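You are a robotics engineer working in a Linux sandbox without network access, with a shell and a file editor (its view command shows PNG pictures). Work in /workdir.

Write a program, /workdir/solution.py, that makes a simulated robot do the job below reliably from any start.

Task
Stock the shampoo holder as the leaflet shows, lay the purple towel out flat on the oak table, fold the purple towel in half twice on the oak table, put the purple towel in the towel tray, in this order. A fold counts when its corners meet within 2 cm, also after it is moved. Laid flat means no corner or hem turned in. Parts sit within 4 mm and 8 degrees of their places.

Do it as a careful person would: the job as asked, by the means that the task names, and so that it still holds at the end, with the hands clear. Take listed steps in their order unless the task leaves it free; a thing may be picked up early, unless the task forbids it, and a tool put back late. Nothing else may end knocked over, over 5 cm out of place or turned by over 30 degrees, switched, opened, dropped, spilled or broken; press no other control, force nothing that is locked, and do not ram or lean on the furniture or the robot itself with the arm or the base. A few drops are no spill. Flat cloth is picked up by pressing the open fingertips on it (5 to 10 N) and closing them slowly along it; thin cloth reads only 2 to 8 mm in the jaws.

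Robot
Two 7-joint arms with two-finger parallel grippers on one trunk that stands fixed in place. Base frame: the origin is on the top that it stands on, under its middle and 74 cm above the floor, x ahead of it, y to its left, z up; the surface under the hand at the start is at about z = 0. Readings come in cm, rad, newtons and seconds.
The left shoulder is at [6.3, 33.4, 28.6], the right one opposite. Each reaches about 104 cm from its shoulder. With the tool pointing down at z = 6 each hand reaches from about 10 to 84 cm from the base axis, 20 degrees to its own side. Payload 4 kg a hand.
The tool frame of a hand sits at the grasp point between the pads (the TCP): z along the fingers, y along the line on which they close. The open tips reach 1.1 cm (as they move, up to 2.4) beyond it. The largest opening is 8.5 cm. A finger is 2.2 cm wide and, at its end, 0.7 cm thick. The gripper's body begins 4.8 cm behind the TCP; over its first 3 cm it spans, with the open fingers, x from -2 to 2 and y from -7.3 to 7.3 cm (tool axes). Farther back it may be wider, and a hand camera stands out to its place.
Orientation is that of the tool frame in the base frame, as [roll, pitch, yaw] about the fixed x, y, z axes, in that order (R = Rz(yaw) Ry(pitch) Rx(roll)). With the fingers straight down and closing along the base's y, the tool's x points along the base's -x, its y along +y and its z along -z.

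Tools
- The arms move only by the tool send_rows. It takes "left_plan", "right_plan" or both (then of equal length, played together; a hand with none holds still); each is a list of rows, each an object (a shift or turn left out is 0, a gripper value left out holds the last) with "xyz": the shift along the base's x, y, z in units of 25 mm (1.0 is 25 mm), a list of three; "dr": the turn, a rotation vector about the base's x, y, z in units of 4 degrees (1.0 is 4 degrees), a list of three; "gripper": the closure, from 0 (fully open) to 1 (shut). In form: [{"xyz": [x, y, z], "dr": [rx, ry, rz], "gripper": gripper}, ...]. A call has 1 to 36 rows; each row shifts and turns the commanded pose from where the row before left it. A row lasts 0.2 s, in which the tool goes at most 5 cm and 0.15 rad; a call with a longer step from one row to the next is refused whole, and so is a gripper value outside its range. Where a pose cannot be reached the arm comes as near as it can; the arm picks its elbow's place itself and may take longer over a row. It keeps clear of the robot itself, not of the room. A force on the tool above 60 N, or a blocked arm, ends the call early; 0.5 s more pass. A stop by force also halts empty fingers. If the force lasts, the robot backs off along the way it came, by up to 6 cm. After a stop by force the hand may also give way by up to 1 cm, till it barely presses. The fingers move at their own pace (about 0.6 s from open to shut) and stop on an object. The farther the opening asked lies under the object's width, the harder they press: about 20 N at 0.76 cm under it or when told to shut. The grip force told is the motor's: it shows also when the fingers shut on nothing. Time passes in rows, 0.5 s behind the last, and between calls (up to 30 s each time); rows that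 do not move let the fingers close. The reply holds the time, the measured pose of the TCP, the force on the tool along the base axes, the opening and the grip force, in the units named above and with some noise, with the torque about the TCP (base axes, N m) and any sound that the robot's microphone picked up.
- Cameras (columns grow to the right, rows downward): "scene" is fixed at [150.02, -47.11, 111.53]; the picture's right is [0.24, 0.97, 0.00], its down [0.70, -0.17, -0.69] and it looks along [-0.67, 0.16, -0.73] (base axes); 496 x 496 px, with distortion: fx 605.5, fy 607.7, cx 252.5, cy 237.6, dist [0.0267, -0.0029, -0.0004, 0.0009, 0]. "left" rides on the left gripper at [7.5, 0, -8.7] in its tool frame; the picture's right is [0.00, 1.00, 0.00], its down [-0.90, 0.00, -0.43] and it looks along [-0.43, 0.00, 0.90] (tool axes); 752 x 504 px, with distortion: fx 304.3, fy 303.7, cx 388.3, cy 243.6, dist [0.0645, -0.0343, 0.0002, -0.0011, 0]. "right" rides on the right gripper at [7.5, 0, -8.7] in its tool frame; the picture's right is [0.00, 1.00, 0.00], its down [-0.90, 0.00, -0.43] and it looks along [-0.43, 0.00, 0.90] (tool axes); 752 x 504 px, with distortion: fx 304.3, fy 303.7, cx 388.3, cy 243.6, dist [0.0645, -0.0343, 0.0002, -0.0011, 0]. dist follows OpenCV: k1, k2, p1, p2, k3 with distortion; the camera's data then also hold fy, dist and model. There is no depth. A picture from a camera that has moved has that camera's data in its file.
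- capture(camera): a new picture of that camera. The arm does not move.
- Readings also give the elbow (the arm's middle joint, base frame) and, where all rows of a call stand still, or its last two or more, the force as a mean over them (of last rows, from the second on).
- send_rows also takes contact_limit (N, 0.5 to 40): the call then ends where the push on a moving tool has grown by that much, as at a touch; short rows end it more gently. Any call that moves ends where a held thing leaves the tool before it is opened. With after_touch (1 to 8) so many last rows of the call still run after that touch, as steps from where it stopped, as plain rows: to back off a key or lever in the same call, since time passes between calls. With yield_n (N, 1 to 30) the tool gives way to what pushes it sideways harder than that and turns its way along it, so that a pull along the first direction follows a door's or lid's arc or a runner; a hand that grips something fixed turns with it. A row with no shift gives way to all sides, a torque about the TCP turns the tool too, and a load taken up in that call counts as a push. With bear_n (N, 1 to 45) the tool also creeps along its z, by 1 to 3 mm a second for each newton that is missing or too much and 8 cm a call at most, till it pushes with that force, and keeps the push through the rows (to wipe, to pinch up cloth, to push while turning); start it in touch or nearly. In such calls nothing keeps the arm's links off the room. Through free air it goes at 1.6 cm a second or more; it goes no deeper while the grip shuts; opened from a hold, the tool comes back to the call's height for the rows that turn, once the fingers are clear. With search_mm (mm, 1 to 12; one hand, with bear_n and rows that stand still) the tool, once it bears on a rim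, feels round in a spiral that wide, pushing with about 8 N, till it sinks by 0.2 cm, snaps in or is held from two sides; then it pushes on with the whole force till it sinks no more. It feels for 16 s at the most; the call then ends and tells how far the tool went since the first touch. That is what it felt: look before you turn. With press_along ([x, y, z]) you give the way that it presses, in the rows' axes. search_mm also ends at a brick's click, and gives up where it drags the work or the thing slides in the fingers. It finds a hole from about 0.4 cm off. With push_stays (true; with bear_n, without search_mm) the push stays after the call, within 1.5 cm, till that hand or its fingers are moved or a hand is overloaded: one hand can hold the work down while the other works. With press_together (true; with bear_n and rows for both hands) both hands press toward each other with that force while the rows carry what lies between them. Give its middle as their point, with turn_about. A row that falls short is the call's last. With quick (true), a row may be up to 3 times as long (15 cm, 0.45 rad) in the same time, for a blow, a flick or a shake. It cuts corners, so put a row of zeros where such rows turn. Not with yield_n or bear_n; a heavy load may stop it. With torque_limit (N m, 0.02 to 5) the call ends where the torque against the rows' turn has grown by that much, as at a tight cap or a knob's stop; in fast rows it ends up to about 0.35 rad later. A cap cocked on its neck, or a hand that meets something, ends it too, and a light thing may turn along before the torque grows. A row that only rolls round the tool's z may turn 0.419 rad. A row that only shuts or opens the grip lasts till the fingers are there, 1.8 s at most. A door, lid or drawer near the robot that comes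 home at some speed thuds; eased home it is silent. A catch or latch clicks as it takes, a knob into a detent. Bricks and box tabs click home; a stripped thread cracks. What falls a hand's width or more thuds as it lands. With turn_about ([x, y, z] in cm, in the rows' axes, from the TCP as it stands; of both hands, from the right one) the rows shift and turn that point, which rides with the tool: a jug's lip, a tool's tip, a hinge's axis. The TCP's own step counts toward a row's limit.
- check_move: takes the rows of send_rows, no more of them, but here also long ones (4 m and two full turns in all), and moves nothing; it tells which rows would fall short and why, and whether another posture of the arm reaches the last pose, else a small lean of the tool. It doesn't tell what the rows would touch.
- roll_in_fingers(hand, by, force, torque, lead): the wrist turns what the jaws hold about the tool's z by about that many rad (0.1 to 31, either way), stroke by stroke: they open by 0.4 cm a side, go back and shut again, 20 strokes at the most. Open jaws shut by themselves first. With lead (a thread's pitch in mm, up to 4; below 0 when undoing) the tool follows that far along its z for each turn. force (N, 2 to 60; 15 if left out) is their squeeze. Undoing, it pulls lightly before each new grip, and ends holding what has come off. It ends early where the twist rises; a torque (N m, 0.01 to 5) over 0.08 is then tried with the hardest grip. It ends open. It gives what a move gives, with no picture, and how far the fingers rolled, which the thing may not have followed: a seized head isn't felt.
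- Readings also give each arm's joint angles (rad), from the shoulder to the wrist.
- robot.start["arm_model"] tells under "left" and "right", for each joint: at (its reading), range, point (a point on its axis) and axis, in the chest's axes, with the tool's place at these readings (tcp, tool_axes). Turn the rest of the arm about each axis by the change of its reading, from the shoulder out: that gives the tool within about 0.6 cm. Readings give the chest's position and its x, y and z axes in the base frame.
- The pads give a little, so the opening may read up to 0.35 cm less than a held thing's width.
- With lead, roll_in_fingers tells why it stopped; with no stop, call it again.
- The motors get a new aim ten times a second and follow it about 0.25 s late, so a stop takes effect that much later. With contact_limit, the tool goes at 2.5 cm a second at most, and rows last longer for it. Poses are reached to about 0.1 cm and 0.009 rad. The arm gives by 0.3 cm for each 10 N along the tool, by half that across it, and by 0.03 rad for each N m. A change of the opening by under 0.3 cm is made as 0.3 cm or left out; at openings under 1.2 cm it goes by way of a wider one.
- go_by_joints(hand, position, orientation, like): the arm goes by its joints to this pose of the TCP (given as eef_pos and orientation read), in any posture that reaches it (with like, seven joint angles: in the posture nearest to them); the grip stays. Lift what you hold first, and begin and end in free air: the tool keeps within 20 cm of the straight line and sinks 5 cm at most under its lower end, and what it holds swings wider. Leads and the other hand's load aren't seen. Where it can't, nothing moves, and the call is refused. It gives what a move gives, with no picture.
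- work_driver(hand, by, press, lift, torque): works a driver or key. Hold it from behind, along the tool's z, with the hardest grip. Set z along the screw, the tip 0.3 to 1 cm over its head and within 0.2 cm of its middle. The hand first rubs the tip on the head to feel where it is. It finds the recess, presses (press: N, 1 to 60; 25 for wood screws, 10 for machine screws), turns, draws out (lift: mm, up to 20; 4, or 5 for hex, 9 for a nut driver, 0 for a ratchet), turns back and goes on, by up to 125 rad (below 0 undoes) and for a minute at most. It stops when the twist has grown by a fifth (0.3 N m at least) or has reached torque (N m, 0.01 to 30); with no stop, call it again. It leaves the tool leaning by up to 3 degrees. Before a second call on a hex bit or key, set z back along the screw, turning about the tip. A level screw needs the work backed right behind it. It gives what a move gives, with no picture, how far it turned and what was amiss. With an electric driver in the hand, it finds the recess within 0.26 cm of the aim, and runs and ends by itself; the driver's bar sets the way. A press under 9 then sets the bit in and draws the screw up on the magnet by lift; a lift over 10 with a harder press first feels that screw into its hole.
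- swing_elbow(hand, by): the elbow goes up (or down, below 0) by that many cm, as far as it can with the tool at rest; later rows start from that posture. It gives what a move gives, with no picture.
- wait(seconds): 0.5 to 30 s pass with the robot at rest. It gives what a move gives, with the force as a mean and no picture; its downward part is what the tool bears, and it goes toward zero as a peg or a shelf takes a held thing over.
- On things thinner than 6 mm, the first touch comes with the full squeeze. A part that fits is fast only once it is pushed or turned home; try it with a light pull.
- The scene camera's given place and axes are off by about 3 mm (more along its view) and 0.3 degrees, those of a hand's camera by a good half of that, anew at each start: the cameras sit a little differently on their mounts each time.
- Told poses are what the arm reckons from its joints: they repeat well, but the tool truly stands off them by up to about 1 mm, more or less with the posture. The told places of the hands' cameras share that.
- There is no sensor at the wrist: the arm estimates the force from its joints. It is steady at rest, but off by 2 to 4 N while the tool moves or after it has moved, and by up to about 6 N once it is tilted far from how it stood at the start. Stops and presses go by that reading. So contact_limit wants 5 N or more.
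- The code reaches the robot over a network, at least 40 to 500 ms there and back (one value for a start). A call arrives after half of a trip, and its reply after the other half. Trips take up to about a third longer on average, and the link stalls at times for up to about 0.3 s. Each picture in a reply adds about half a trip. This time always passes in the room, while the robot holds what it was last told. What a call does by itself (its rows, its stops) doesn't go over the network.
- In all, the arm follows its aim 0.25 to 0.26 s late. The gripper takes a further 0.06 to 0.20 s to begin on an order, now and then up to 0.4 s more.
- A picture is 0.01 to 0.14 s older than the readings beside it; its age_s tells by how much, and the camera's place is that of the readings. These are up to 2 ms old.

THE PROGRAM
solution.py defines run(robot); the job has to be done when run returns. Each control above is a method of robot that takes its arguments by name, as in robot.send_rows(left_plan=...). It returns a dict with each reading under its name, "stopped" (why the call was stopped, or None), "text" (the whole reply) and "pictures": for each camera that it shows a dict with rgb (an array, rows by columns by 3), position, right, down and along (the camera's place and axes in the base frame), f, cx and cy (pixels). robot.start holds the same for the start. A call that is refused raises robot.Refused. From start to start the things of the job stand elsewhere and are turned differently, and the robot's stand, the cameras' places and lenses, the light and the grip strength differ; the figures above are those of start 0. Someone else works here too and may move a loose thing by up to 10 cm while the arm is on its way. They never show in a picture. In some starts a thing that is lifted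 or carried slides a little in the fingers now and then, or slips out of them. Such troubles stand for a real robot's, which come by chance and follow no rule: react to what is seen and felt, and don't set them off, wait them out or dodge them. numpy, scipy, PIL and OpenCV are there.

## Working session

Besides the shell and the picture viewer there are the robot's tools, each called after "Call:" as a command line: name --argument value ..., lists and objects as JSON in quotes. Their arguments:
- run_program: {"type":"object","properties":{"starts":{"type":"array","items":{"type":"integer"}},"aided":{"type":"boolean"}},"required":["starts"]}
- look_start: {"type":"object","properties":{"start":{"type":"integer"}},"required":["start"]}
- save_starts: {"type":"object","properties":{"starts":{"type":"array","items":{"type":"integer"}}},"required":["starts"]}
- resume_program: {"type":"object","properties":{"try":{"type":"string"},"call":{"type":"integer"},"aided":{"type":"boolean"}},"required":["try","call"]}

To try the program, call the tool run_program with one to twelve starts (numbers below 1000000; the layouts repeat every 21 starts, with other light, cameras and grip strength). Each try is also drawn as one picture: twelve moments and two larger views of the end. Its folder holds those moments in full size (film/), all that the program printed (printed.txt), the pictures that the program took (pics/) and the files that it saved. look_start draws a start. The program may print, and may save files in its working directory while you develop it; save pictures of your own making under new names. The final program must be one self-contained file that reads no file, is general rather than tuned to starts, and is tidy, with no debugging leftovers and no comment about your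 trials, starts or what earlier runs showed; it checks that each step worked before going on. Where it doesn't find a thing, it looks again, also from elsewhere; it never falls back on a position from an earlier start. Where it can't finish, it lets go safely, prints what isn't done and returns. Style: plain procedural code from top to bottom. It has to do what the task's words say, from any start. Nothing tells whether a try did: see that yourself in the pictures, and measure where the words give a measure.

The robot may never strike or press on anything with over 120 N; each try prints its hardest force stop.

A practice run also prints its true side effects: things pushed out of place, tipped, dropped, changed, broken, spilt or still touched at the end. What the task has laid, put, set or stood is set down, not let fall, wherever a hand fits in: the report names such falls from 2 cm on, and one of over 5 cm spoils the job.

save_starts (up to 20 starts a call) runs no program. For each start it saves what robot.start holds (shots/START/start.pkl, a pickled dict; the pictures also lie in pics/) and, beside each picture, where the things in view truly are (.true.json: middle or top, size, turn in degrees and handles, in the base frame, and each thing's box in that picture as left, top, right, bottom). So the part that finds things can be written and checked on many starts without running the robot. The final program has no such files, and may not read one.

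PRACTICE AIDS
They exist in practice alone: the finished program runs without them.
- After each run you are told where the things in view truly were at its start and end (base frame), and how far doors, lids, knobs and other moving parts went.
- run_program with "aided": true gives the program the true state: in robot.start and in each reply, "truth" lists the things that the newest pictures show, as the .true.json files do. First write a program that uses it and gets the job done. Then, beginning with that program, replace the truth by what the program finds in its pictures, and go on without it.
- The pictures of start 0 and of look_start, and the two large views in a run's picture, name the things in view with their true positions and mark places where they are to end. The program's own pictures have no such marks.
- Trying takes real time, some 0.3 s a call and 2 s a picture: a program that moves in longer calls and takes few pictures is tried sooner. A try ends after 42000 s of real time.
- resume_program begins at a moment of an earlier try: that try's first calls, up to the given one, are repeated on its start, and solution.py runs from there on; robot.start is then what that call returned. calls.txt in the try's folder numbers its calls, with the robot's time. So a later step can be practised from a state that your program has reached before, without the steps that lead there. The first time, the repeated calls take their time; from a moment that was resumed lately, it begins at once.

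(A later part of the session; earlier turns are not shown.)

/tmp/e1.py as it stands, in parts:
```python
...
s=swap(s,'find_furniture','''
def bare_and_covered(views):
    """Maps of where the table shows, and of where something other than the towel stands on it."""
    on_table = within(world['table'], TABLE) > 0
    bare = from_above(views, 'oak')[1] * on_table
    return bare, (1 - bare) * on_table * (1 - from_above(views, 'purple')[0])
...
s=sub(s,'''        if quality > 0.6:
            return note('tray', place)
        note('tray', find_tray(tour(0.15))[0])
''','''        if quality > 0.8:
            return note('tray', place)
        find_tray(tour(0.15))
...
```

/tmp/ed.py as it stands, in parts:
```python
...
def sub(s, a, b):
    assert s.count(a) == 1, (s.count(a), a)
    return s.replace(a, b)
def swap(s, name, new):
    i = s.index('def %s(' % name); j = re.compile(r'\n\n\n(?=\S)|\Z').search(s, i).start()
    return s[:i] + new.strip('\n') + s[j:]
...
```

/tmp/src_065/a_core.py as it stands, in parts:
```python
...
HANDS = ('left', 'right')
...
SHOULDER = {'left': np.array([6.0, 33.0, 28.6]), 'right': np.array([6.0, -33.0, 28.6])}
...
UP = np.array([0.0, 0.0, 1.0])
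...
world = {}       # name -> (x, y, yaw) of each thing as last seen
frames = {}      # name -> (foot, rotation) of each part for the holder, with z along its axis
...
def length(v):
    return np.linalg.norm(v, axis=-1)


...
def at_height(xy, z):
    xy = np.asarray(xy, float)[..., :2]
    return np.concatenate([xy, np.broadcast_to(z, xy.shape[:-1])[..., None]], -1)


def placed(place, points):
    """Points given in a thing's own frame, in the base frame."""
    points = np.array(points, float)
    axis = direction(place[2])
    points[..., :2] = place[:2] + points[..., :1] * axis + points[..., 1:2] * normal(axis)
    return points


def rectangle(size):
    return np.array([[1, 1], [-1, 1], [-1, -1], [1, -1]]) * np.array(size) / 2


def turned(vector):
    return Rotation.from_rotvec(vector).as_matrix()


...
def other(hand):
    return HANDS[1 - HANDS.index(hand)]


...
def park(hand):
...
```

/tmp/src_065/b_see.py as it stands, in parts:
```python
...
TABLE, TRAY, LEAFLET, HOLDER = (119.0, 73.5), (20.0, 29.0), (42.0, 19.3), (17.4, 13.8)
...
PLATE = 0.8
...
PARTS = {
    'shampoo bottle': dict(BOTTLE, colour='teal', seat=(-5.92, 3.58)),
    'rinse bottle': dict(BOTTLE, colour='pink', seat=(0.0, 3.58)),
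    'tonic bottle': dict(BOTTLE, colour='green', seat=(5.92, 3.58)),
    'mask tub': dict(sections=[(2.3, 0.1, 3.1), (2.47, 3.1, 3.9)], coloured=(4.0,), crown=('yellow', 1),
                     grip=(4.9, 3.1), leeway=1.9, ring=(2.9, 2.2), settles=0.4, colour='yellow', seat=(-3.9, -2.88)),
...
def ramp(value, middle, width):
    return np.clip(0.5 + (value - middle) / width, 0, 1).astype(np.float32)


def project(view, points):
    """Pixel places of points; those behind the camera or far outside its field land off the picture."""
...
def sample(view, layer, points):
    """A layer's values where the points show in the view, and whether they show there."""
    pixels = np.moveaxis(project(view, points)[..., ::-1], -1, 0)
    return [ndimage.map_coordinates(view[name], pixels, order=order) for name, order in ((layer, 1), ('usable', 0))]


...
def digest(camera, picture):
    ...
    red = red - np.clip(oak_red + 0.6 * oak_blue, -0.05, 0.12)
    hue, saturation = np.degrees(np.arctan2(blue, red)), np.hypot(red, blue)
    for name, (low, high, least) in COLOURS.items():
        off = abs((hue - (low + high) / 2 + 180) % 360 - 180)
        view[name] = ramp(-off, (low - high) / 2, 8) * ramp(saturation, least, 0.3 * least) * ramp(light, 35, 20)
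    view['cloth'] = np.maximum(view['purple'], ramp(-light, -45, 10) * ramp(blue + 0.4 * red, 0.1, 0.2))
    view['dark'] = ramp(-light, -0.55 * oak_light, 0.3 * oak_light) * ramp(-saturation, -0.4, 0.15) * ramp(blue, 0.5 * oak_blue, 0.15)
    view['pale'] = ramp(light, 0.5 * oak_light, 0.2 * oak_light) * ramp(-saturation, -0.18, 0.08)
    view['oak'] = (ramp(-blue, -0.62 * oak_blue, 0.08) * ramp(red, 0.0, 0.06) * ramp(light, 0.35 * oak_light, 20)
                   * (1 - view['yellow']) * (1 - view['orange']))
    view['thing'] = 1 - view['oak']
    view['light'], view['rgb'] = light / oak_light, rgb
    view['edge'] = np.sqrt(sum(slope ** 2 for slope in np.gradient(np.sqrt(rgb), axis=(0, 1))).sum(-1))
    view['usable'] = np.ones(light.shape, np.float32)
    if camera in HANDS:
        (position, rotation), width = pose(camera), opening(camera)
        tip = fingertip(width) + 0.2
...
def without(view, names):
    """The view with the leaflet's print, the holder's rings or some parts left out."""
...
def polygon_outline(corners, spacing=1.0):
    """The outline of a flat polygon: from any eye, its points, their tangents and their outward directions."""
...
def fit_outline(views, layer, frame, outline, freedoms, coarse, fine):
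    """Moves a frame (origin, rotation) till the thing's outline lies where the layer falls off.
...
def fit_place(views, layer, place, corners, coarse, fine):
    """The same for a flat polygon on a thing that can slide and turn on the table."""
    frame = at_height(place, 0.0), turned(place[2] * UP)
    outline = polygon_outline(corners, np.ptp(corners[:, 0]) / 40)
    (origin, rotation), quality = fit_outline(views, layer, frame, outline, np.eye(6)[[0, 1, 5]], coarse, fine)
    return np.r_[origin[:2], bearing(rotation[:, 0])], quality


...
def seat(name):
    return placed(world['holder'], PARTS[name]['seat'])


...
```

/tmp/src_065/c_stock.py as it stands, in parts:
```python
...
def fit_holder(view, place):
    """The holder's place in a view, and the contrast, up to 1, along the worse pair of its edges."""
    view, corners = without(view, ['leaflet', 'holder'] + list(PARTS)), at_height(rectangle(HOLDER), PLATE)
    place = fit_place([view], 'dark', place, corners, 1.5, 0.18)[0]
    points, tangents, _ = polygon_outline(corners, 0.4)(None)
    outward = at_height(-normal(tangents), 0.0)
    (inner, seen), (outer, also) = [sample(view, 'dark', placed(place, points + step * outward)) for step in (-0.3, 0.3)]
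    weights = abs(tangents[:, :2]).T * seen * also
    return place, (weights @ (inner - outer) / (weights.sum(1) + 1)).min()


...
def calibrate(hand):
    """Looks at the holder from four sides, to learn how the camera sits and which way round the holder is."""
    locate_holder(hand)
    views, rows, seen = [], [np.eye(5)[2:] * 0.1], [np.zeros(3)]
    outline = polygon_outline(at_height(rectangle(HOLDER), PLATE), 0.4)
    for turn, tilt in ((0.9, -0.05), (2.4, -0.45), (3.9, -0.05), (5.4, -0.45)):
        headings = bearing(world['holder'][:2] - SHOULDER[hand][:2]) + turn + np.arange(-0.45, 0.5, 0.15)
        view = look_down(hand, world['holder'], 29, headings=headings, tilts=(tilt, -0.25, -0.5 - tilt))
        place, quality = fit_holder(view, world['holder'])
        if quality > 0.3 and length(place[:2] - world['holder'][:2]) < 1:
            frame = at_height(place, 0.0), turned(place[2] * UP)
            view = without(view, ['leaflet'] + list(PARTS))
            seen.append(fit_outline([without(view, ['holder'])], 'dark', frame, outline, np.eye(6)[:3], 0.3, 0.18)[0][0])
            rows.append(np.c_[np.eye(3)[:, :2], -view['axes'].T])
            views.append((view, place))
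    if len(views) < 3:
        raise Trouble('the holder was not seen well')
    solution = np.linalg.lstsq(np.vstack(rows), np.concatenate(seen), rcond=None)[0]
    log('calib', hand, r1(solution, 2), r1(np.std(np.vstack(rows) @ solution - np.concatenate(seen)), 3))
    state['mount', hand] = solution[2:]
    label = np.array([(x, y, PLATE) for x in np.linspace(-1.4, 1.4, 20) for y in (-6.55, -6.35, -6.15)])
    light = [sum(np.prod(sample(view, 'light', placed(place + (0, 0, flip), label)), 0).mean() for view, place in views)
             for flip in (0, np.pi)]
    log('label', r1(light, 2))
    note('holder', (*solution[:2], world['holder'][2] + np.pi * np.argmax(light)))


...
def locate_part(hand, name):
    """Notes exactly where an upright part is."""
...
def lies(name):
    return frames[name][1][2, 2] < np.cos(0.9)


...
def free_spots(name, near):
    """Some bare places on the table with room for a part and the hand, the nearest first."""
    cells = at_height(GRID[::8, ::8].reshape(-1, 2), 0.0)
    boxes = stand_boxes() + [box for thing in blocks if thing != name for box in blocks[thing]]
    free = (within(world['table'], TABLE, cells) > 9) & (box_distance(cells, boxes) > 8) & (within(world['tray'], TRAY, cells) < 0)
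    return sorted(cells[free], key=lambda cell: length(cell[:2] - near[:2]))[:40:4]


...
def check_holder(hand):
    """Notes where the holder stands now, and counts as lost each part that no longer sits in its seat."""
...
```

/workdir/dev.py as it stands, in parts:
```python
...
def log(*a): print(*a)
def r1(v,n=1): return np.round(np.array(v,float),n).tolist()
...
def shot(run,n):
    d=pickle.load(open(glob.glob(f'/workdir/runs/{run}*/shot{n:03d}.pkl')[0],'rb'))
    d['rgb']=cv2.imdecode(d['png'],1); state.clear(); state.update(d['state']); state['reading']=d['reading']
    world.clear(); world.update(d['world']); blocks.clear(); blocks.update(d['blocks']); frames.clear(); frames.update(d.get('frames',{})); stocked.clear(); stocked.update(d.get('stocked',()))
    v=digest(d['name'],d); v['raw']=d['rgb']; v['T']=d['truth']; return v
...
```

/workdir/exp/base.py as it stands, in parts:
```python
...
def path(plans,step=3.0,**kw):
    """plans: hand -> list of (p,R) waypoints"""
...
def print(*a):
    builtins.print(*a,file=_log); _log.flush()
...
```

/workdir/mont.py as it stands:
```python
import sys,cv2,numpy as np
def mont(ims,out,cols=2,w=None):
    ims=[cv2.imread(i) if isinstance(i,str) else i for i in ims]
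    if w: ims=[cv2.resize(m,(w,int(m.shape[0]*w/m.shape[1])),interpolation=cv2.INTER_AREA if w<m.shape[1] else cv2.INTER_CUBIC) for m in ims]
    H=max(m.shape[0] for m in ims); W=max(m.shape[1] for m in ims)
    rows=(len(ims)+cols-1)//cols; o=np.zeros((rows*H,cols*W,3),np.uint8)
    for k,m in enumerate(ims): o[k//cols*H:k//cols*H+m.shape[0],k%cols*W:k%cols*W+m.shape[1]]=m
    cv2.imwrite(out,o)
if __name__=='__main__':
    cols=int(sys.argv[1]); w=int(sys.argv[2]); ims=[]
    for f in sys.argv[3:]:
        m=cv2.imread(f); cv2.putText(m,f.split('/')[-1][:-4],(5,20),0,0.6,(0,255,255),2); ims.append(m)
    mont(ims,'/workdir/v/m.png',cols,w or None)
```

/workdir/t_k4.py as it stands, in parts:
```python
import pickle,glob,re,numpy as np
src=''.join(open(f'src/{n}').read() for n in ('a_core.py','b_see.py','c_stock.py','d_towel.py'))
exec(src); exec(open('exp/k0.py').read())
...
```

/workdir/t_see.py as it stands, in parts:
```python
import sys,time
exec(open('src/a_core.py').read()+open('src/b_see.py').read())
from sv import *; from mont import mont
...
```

View /workdir/v/m.png

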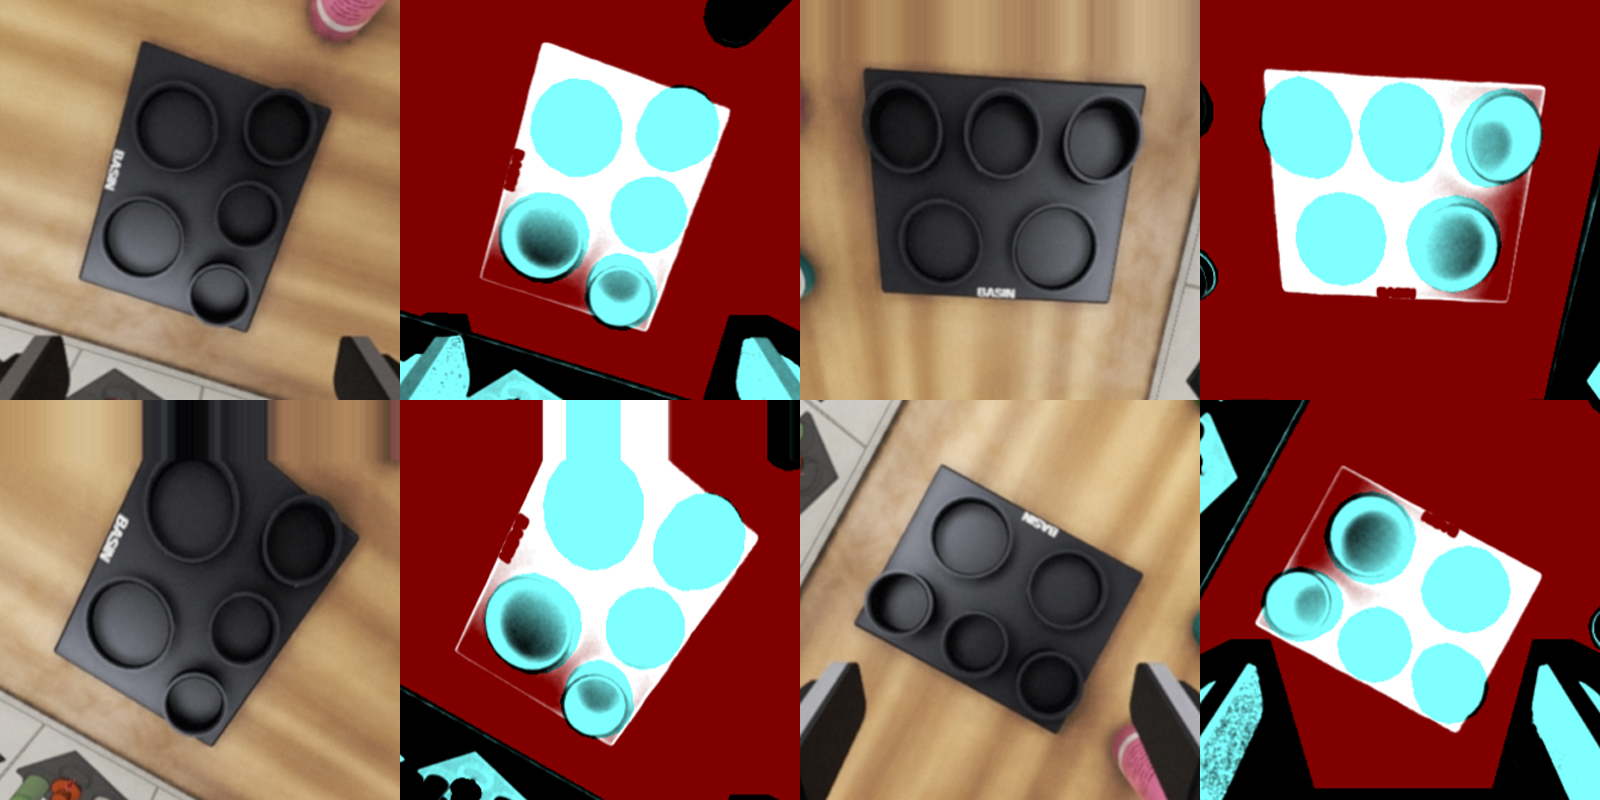

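```bash
cd /workdir; ls runs | sed 's/_start.*//' | sort | uniq -c | awk '$1>=6{printf $2" "}'; echo; cat > t_229.py <<'E'
from dev import *
import re
res=[]
for run in sorted(glob.glob('runs/06[0-5]_*')+glob.glob('runs/05[5-9]_*')):
    if not os.path.exists(run+'/log.txt'): continue
    L=open(run+'/log.txt').read().split('\n'); last=None; ns=[]
    for l in L:
        m=re.search(r'shot (\d+) ',l)
        if m: last=int(m.group(1))
        if '] calib' in l: ns+=[last-3,last-1]
        if '] holder' in l and len(ns)<5: ns.append(last)
    for n in ns:
        try: v=shot(run[5:],n)
        except Exception: continue
        if not v['T']: continue
        p=world['holder']; a,qa=fit_holder(v,p)
        rgb=v['rgb']; red,blue=np.log(rgb[...,0]/rgb[...,1]),np.log(rgb[...,2]/rgb[...,1]); light=rgb.max(-1)
        wood = (red > 0.05) & (red < 0.5) & (blue < -0.27) & (blue > -0.6) & (light > 90)
        ob=np.median(blue[wood])
        q=project(v,at_height(placed(p,[(0,-1),(0,-4),(7.8,-5.5),(-7.8,-5.5)]),0.8)).round().astype(int); q=np.clip(q,0,(751,503))
        w=dict(v,dark=np.maximum(v['dark'],v['pale']*ramp(blue,0.15*ob,0.08)))
        w['dark']=np.minimum(v['dark']+v['pale']*ramp(blue,0.15*ob,0.08),1)
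        b,qb=fit_holder(w,p)
        res.append((qa,qb,length(a[:2]-b[:2])))
        if qa<0.6 or qb<0.6 or length(a[:2]-b[:2])>0.03: print(run[5:],n,r1([qa,qb],2),r1(a-b,2),'ob',r1(ob,2),'hb',r1(np.median(blue[q[:,1],q[:,0]]),2))
res=np.array(res); print(len(res),np.percentile(res,[0,5,50,95,100],axis=0).round(2))
E
timeout 500 python3 t_229.py | tail -50
```

```text
019 021 023 026 027 028 029 033 053 055 056 057 058 059 065 
057_start149 13 [0.75, 0.97] [-0.12, -0.09, -0.0] ob -0.3 hb 0.07
057_start150 15 [0.78, 0.94] [-0.15, 0.13, -0.0] ob -0.4 hb 0.0
057_start152 12 [0.84, 0.89] [0.06, 0.04, 0.01] ob -0.4 hb 0.02
057_start152 13 [0.85, 0.9] [-0.04, -0.04, 0.01] ob -0.41 hb 0.02
057_start156 12 [0.8, 0.97] [-0.11, -0.01, 0.0] ob -0.39 hb 0.03
057_start156 13 [0.87, 0.97] [-0.06, 0.02, 0.01] ob -0.38 hb 0.02
057_start156 15 [0.79, 0.97] [-0.1, -0.01, 0.0] ob -0.39 hb 0.02
057_start164 15 [0.37, 0.96] [0.0, 0.0, 0.0] ob -0.37 hb 0.05
058_start176 13 [0.6, 0.88] [0.0, 0.0, -0.0] ob -0.38 hb 0.0
058_start176 15 [0.59, 0.93] [0.01, 0.0, -0.0] ob -0.39 hb 0.01
058_start178 12 [0.82, 0.97] [-0.16, 0.01, 0.0] ob -0.36 hb 0.07
058_start178 13 [0.82, 0.97] [-0.08, 0.03, -0.01] ob -0.35 hb 0.06
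058_start178 17 [0.52, 0.98] [-0.0, 0.0, -0.0] ob -0.36 hb 0.05
058_start178 21 [0.5, 0.98] [-0.0, 0.0, -0.0] ob -0.36 hb 0.05
058_start179 13 [0.87, 0.94] [-0.18, -0.05, -0.01] ob -0.33 hb 0.08
058_start181 13 [0.78, 0.97] [-0.03, 0.02, -0.0] ob -0.33 hb 0.05
058_start184 15 [0.78, 0.77] [-0.04, -0.04, -0.01] ob -0.36 hb 0.06
059_start189 12 [0.68, 0.93] [-0.2, -0.06, -0.0] ob -0.34 hb 0.09
059_start189 15 [0.18, 0.96] [0.0, -0.0, 0.0] ob -0.33 hb 0.09
059_start189 17 [0.56, 0.98] [-0.0, -0.0, -0.0] ob -0.33 hb 0.09
059_start189 21 [0.55, 0.98] [0.0, 0.0, -0.0] ob -0.33 hb 0.09
059_start198 12 [0.7, 0.97] [-0.18, -0.02, 0.0] ob -0.34 hb 0.07
059_start198 13 [0.76, 0.98] [-0.18, -0.02, -0.0] ob -0.33 hb 0.05
059_start198 15 [0.67, 0.97] [-0.17, -0.02, -0.0] ob -0.34 hb 0.06
059_start201 22 [0.73, 0.96] [0.0, 0.04, 0.0] ob -0.44 hb -0.05
059_start203 12 [0.82, 0.96] [-0.03, -0.04, 0.0] ob -0.45 hb -0.04
059_start204 15 [0.59, 0.88] [0.0, -0.0, 0.0] ob -0.38 hb -0.02
059_start207 13 [0.8, 0.85] [0.04, -0.01, -0.0] ob -0.39 hb 0.02
065_start221 13 [0.75, 0.77] [-0.03, 0.06, -0.01] ob -0.33 hb 0.07
065_start222 22 [0.78, 0.95] [-0.04, -0.01, -0.01] ob -0.44 hb -0.04
065_start226 12 [0.71, 0.69] [0.23, -0.16, 0.0] ob -0.32 hb 0.09
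065_start226 15 [0.71, 0.75] [-0.06, -0.07, -0.02] ob -0.32 hb 0.11
065_start226 22 [0.51, 0.98] [0.0, 0.0, -0.0] ob -0.32 hb 0.09
065_start227 12 [0.56, 0.87] [-0.0, -0.0, 0.0] ob -0.39 hb -0.02
065_start227 16 [0.54, 0.81] [-0.0, -0.01, 0.0] ob -0.39 hb -0.01
065_start227 19 [0.17, 0.81] [0.0, -0.01, 0.0] ob -0.38 hb 0.0
065_start227 21 [0.55, 0.92] [0.0, 0.0, -0.0] ob -0.39 hb -0.02
065_start229 12 [0.5, 0.97] [0.18, -0.0, 0.01] ob -0.35 hb 0.06
065_start229 16 [0.51, 0.98] [0.01, 0.01, 0.0] ob -0.35 hb 0.06
065_start229 21 [0.5, 0.97] [0.2, -0.06, 0.02] ob -0.35 hb 0.05
065_start229 25 [0.51, 0.98] [0.18, -0.05, 0.02] ob -0.35 hb 0.06
065_start229 30 [0.5, 0.98] [0.18, -0.04, 0.01] ob -0.35 hb 0.06
065_start229 64 [0.25, 0.97] [0.16, -0.01, 0.0] ob -0.35 hb 0.06
065_start230 12 [0.7, 0.88] [-0.11, -0.12, 0.0] ob -0.36 hb 0.09
065_start230 13 [0.66, 0.82] [-0.04, -0.06, 0.01] ob -0.36 hb 0.07
367 [[0.17 0.59 0.  ]
 [0.55 0.81 0.  ]
 [0.78 0.95 0.  ]
 [0.87 0.98 0.16]
 [0.93 0.98 0.8 ]]
```

```bash
cd /workdir; cat /tmp/ed.py; python3 - <<'E'
import sys; sys.path.insert(0,'/tmp')
from ed import *
sub('b_see.py',"""    view['oak'] = (ramp""","""    view['plate'] = np.minimum(view['dark'] + view['pale'] * ramp(blue, 0.15 * oak_blue, 0.08), 1)
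    view['oak'] = (ramp""")
sub('c_stock.py',"fit_place([view], 'dark', place, corners","fit_place([view], 'plate', place, corners")
sub('c_stock.py',"sample(view, 'dark', placed(place, points","sample(view, 'plate', placed(place, points")
sub('c_stock.py',"[without(view, ['holder'])], 'dark', frame","[without(view, ['holder'])], 'plate', frame")
E
cat > t_229.py <<'E'
from dev import *
import re
res=[]
outline = polygon_outline(at_height(rectangle(HOLDER), PLATE), 0.4)
for run in sorted(glob.glob('runs/06[0-5]_*')+glob.glob('runs/05[5-9]_*')):
    if not os.path.exists(run+'/log.txt'): continue
    L=open(run+'/log.txt').read().split('\n'); last=None; ns=[]
    for l in L:
        m=re.search(r'shot (\d+) ',l)
        if m: last=int(m.group(1))
        if '] calib' in l or 'not seen well' in l: ns+=[last]
    for last in ns:
        out=[]
        for lay in ('dark','plate'):
            rows, seen = [np.eye(5)[2:] * 0.1], [np.zeros(3)]
            for n in range(last-3,last+1):
                view=shot(run[5:],n); view['plate']=view[lay]; T=view['T']
                place, quality = fit_holder(view, world['holder'])
                if quality > 0.3 and length(place[:2] - world['holder'][:2]) < 1:
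                    frame = at_height(place, 0.0), turned(place[2] * UP)
                    view = without(view, ['leaflet'] + list(PARTS))
                    seen.append(fit_outline([without(view, ['holder'])], 'plate', frame, outline, np.eye(6)[:3], 0.3, 0.18)[0][0])
                    rows.append(np.c_[np.eye(3)[:, :2], -view['axes'].T])
            solution = np.linalg.lstsq(np.vstack(rows), np.concatenate(seen), rcond=None)[0]
            c=np.array(T['shampoo holder']['centre'][:2])
            out+=[len(rows)-1,np.std(np.vstack(rows) @ solution - np.concatenate(seen)),length(solution[:2]-c)]
        res.append(out)
        if abs(out[2]-out[5])>0.03 or out[3]<4: print(run[5:],last,r1(out,3))
res=np.array(res); print(len(res),np.percentile(res,[0,5,50,95,100],axis=0).round(3))
E
timeout 550 python3 t_229.py | tail -50
```

```text
import re
def sub(s, a, b):
    assert s.count(a) == 1, (s.count(a), a)
    return s.replace(a, b)
def swap(s, name, new):
    i = s.index('def %s(' % name); j = re.compile(r'\n\n\n(?=\S)|\Z').search(s, i).start()
    return s[:i] + new.strip('\n') + s[j:]
def cut(s, name):
    i = s.index('def %s(' % name); m = re.compile(r'\n\n\n(?=\S)|\Z').search(s, i)
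    return s[:i] + s[m.end():], s[i:m.start()]Traceback (most recent call last):
  File "<stdin>", line 3, in <module>
  File "/tmp/ed.py", line 3, in sub
    assert s.count(a) == 1, (s.count(a), a)
           ^^^^^^^^^^^^^^^
AssertionError: (0, "    view['oak'] = (ramp")
Traceback (most recent call last):
  File "/workdir/t_229.py", line 17, in <module>
    view=shot(run[5:],n); view['plate']=view[lay]; T=view['T']
                                        ~~~~^^^^^
KeyError: 'plate'
```

```bash
cd /workdir; cat >> /tmp/ed.py <<'E'
def fsub(f, a, b):
    p='/workdir/src/'+f; s=sub(open(p).read(),a,b); open(p,'w').write(s)
def fswap(f, name, new):
    p='/workdir/src/'+f; s=swap(open(p).read(),name,new); open(p,'w').write(s if s.endswith('\n') else s+'\n')
E
python3 - <<'E'
import sys; sys.path.insert(0,'/tmp')
from ed import *
fsub('b_see.py',"""    view['oak'] = (ramp""","""    view['plate'] = np.minimum(view['dark'] + view['pale'] * ramp(blue, 0.15 * oak_blue, 0.08), 1)
    view['oak'] = (ramp""")
fsub('c_stock.py',"fit_place([view], 'dark', place, corners","fit_place([view], 'plate', place, corners")
fsub('c_stock.py',"sample(view, 'dark', placed(place, points","sample(view, 'plate', placed(place, points")
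fsub('c_stock.py',"[without(view, ['holder'])], 'dark', frame","[without(view, ['holder'])], 'plate', frame")
E
timeout 550 python3 t_229.py | tail -50
```

```text
056_start159 16 [4.0, 0.096, 0.109, 4.0, 0.072, 0.18]
77 [[2.    0.008 0.029 4.    0.01  0.029]
 [2.    0.01  0.064 4.    0.011 0.062]
 [4.    0.019 0.116 4.    0.021 0.121]
 [4.    0.056 0.247 4.    0.052 0.247]
 [4.    0.096 0.271 4.    0.072 0.283]]
```

```bash
cd /workdir; for r in runs/05[5-9]_* runs/065_*; do s=${r##*start}; echo "$((s%21)) $s $(grep -h '] calib' $r/log.txt | awk '{printf $3" "$4" "$5" | "}') $(grep -h '] plan ' $r/log.txt | awk '{printf substr($5,1,1)}')"; done | sort -n | head -90
```

```text
0 147 right [52.05, -43.22, |  rrrrrrrrrr[
0 147 right [52.06, -43.22, |  rrrrrrrrrrrrrr[
0 189 right [52.29, -43.27, |  rrrrrrrrrrrr[
1 148 right [49.98, -29.21, |  rrrrrrrrrr
1 148 right [49.99, -29.22, |  rrrrrrrrrr[
1 190 right [49.91, -29.28, |  rrrrrrrrrr[[
2 149 right [57.79, -24.69, |  rrrrrrrrrr[
2 149 right [57.8, -24.67, |  rrrrrrrrrr[
2 149 right [57.8, -24.69, |  rrrrrrrrrr[
2 191 right [57.82, -24.9, |  rrrrrrrrrr
2 212 right [58.06, -24.79, |  rrrrrrrrrrrr[[
3 150 right [46.08, -39.44, |  rrrrrrrrrr[
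3 150 right [46.08, -39.45, |  rrrrrrrrrr[
3 192 right [46.04, -39.59, |  rrrrrrrrrr[[
4 151 right [53.59, -43.29, |  rrrrrrrrrr[
4 172 right [53.78, -43.18, |  rrrrrrrrrr[[
4 214 right [53.81, -43.29, |  rrrrrrrrrrrrrr[
5 152 right [52.66, -45.63, |  rrrrrrrrrr
5 152 right [52.67, -45.64, |  rrrrrrrrrr[
5 194 right [52.53, -45.83, |  rrrrrrrr
6 153 right [56.67, -16.68, |  rrrrrrrrrr[
6 153 right [56.67, -16.69, |  rrrrrrrrrr[
6 153 right [56.67, -16.7, |  rrrrrrrrrr
6 216 right [56.58, -16.73, |  rrrrrrrrrr
7 154 right [48.84, -38.79, |  rrrrrrrrrrrr
7 175 right [48.83, -39.07, |  rrrrrrrrrr
7 175 right [48.83, -39.08, |  rrrrrrrrrr[
7 196 right [49.0, -38.74, |  rrrrrrrrrr
7 217 right [48.91, -38.78, |  rrrrrrrrrr[[
8 155 right [49.6, -29.54, |  rrrrrrrrrrrrrr
8 176 right [49.48, -29.73, |  rrrrrrrrrrrrrr[[
8 176 right [49.5, -29.74, |  rrrrrrrrrr[[
8 218 right [49.62, -29.72, |  rrrrrrrrrr[
9 156 right [55.04, -7.68, |  rrrrrrrrrr
9 156 right [55.04, -7.68, |  rrrrrrrrrr[
9 198 right [55.05, -7.81, |  rrrrrrrrrr[
10 157 right [50.76, -27.58, |  rrrrrrrrrr[[
10 178 right [50.87, -27.49, |  rrrrrrrrrr[
10 199 right [50.86, -27.62, |  rrrrrrrrrrrrrrrr[
11 158 right [59.43, -30.23, |  rrrrrrrrrr[[
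11 179 right [59.6, -30.24, |  rrrrrrrrrr[[
11 221 right [59.53, -30.17, |  rrrrrrrrrr[[
12 159 right [49.77, -35.69, |  rrrrrrrrrr[[
12 180 right [49.65, -35.78, |  rrrrrrrrrr[
12 201 right [49.62, -35.49, |  rrrrrrrrrr
12 222 right [49.64, -35.67, |  rrrrrrrrrr[[
13 160 right [51.69, -18.29, |  rrrrrrrrrr
13 181 right [51.73, -18.06, |  rrrrrrrrrr[
13 223 right [51.84, -18.24, |  rrrrrrrrrrrr[
14 161 right [49.13, -36.4, |  rrrrrrrrrr
14 182 right [49.45, -36.31, |  rrrrrrrrrrrr[
14 182 right [49.45, -36.32, |  rrrrrrrrrr
14 182 right [49.46, -36.33, |  rrrrrrrrrr
14 203 right [49.23, -36.39, |  rrrrrrrrrr[
15 162 right [58.62, -35.69, |  rrrrrrrrrrrr[
15 162 right [58.63, -35.69, |  rrrrrrrrrrrrrrrr
15 204 right [58.68, -35.7, |  rrrrrrrrrr[
16 163 right [46.21, -33.33, |  rrrrrrrrrr[[
16 184 right [46.09, -33.59, |  rrrrrrrrrr[[
16 226 right [45.97, -33.46, |  rrrrrrrrrrrr[[
17 164 right [59.24, -44.14, |  rrrrrrrrrrrrrr[
17 164 right [59.24, -44.15, |  rr
17 227 right [59.43, -43.89, |  rrrrrrrrrr[[
18 165 right [58.57, -46.96, |  rrrrrrrrrr[[
18 207 right [58.41, -46.95, |  rrrrrrrrrr[
19 166 right [59.93, -21.3, |  rrrrrrrrrr[
19 166 right [59.93, -21.31, |  rrrrrrrrrr
19 166 right [59.93, -21.31, |  rrrrrrrrrr[[
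19 229 right [59.94, -21.5, |  rrrrrrrrrrrrrrrrr
20 167 right [58.48, -42.74, |  rrrrrrrrrr[[
20 188 right [58.47, -42.86, |  rrrrrrrrrrrrrr[[
20 230 right [58.61, -42.83, |  rrllllllllllllllllllllllllllll
```

```bash
cd /workdir; python3 - <<'E'
import sys; sys.path.insert(0,'/tmp')
from ed import *
fsub('c_stock.py',"""    for target in ([] if lies(name) else [at_height(seat(name), PLATE)]) + free_spots(name, frame[0]):
        plans = []
        for hand in hands:
""","""    toward_seat = [] if lies(name) else [at_height(seat(name), PLATE)] + free_spots(name, seat(name))
    for target in toward_seat + free_spots(name, frame[0]):
        plans = []
        for hand in [hand for hand in hands if target[2] == 0 or hand in holder_hands()]:
""")
fsub('c_stock.py',"""def plan_part(name, hands):""","""def holder_hands():
    \"\"\"The hands that can look at the holder from all sides, the nearer one first.\"\"\"
    away = {hand: length(world['holder'][:2] - SHOULDER[hand][:2]) for hand in HANDS}
    return [hand for hand in sorted(HANDS, key=away.get) if away[hand] <= max(min(away.values()), 68)]


def plan_part(name, hands):""")
fsub('c_stock.py',"""    hand = min(HANDS, key=lambda hand: length(world['holder'][:2] - SHOULDER[hand][:2]))
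    for _ in range(30):""","""    for _ in range(30):""")
fsub('c_stock.py',"""            hand = plan[0] if plan else hand
            check_holder(hand)
""","""            hand = plan[0] if plan else holder_hands()[0]
            check_holder(hand if hand in holder_hands() else holder_hands()[0])
""")
fsub('c_stock.py',"""    if frames[name][1][2, 2] == 1:
        locate_part(hand, name)""","""    park(other(hand))
    if frames[name][1][2, 2] == 1:
        locate_part(hand, name)""")
E
cat exp/u4.py; cat res.py; python3 res.py 065_start230 182 exp/u4.py
```

```text
def run(robot):
    restore(robot)
    lost.add('mask tub')
    stock_holder()
    draw_back()
# res.py RUN TIME main.py : builds solution.py with the program state of the last shot before TIME; prints the call to resume at
import sys,re,glob,pickle,base64,os
run,t=sys.argv[1],float(sys.argv[2]); d=glob.glob(f'runs/{run}*')[0]
for l in open(d+'/log.txt'):
    m=re.match(r'\[(\d+)\]\s+shot (\d+) \w+ call (\d+)',l)
    if m and int(m[1])<=t: n,c=int(m[2]),int(m[3])
s=pickle.load(open(f'{d}/shot{n:03d}.pkl','rb'))
blob=base64.b64encode(pickle.dumps({k:s[k] for k in ('state','world','blocks','frames','stocked')})).decode()
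open('/tmp/res_head.py','w').write(f'''
def restore(robot):
    import base64
    s = pickle.loads(base64.b64decode({blob!r}))
    state.update(s['state']); world.update(s['world']); blocks.update(s['blocks']); frames.update(s['frames']); stocked.update(s['stocked'])
    state.update(robot=robot, reading=robot.start, aided=True)
    call('wait', seconds=0.5)
''')
os.system('./build.sh /tmp/res_head.py '+' '.join(sys.argv[3:]))
calls=open(d+'/calls.txt').read().split('\n')
print('own count',c,'shot',n); print('\n'.join(l[:100] for l in calls if re.match(r'\s*(\d+)',l) and abs(float(re.search(r'([\d.]+) s',l)[1])-t)<2))
2250 solution.py
own count 100 shot 33
99 181.7 s send_rows
100 181.8 s capture
```

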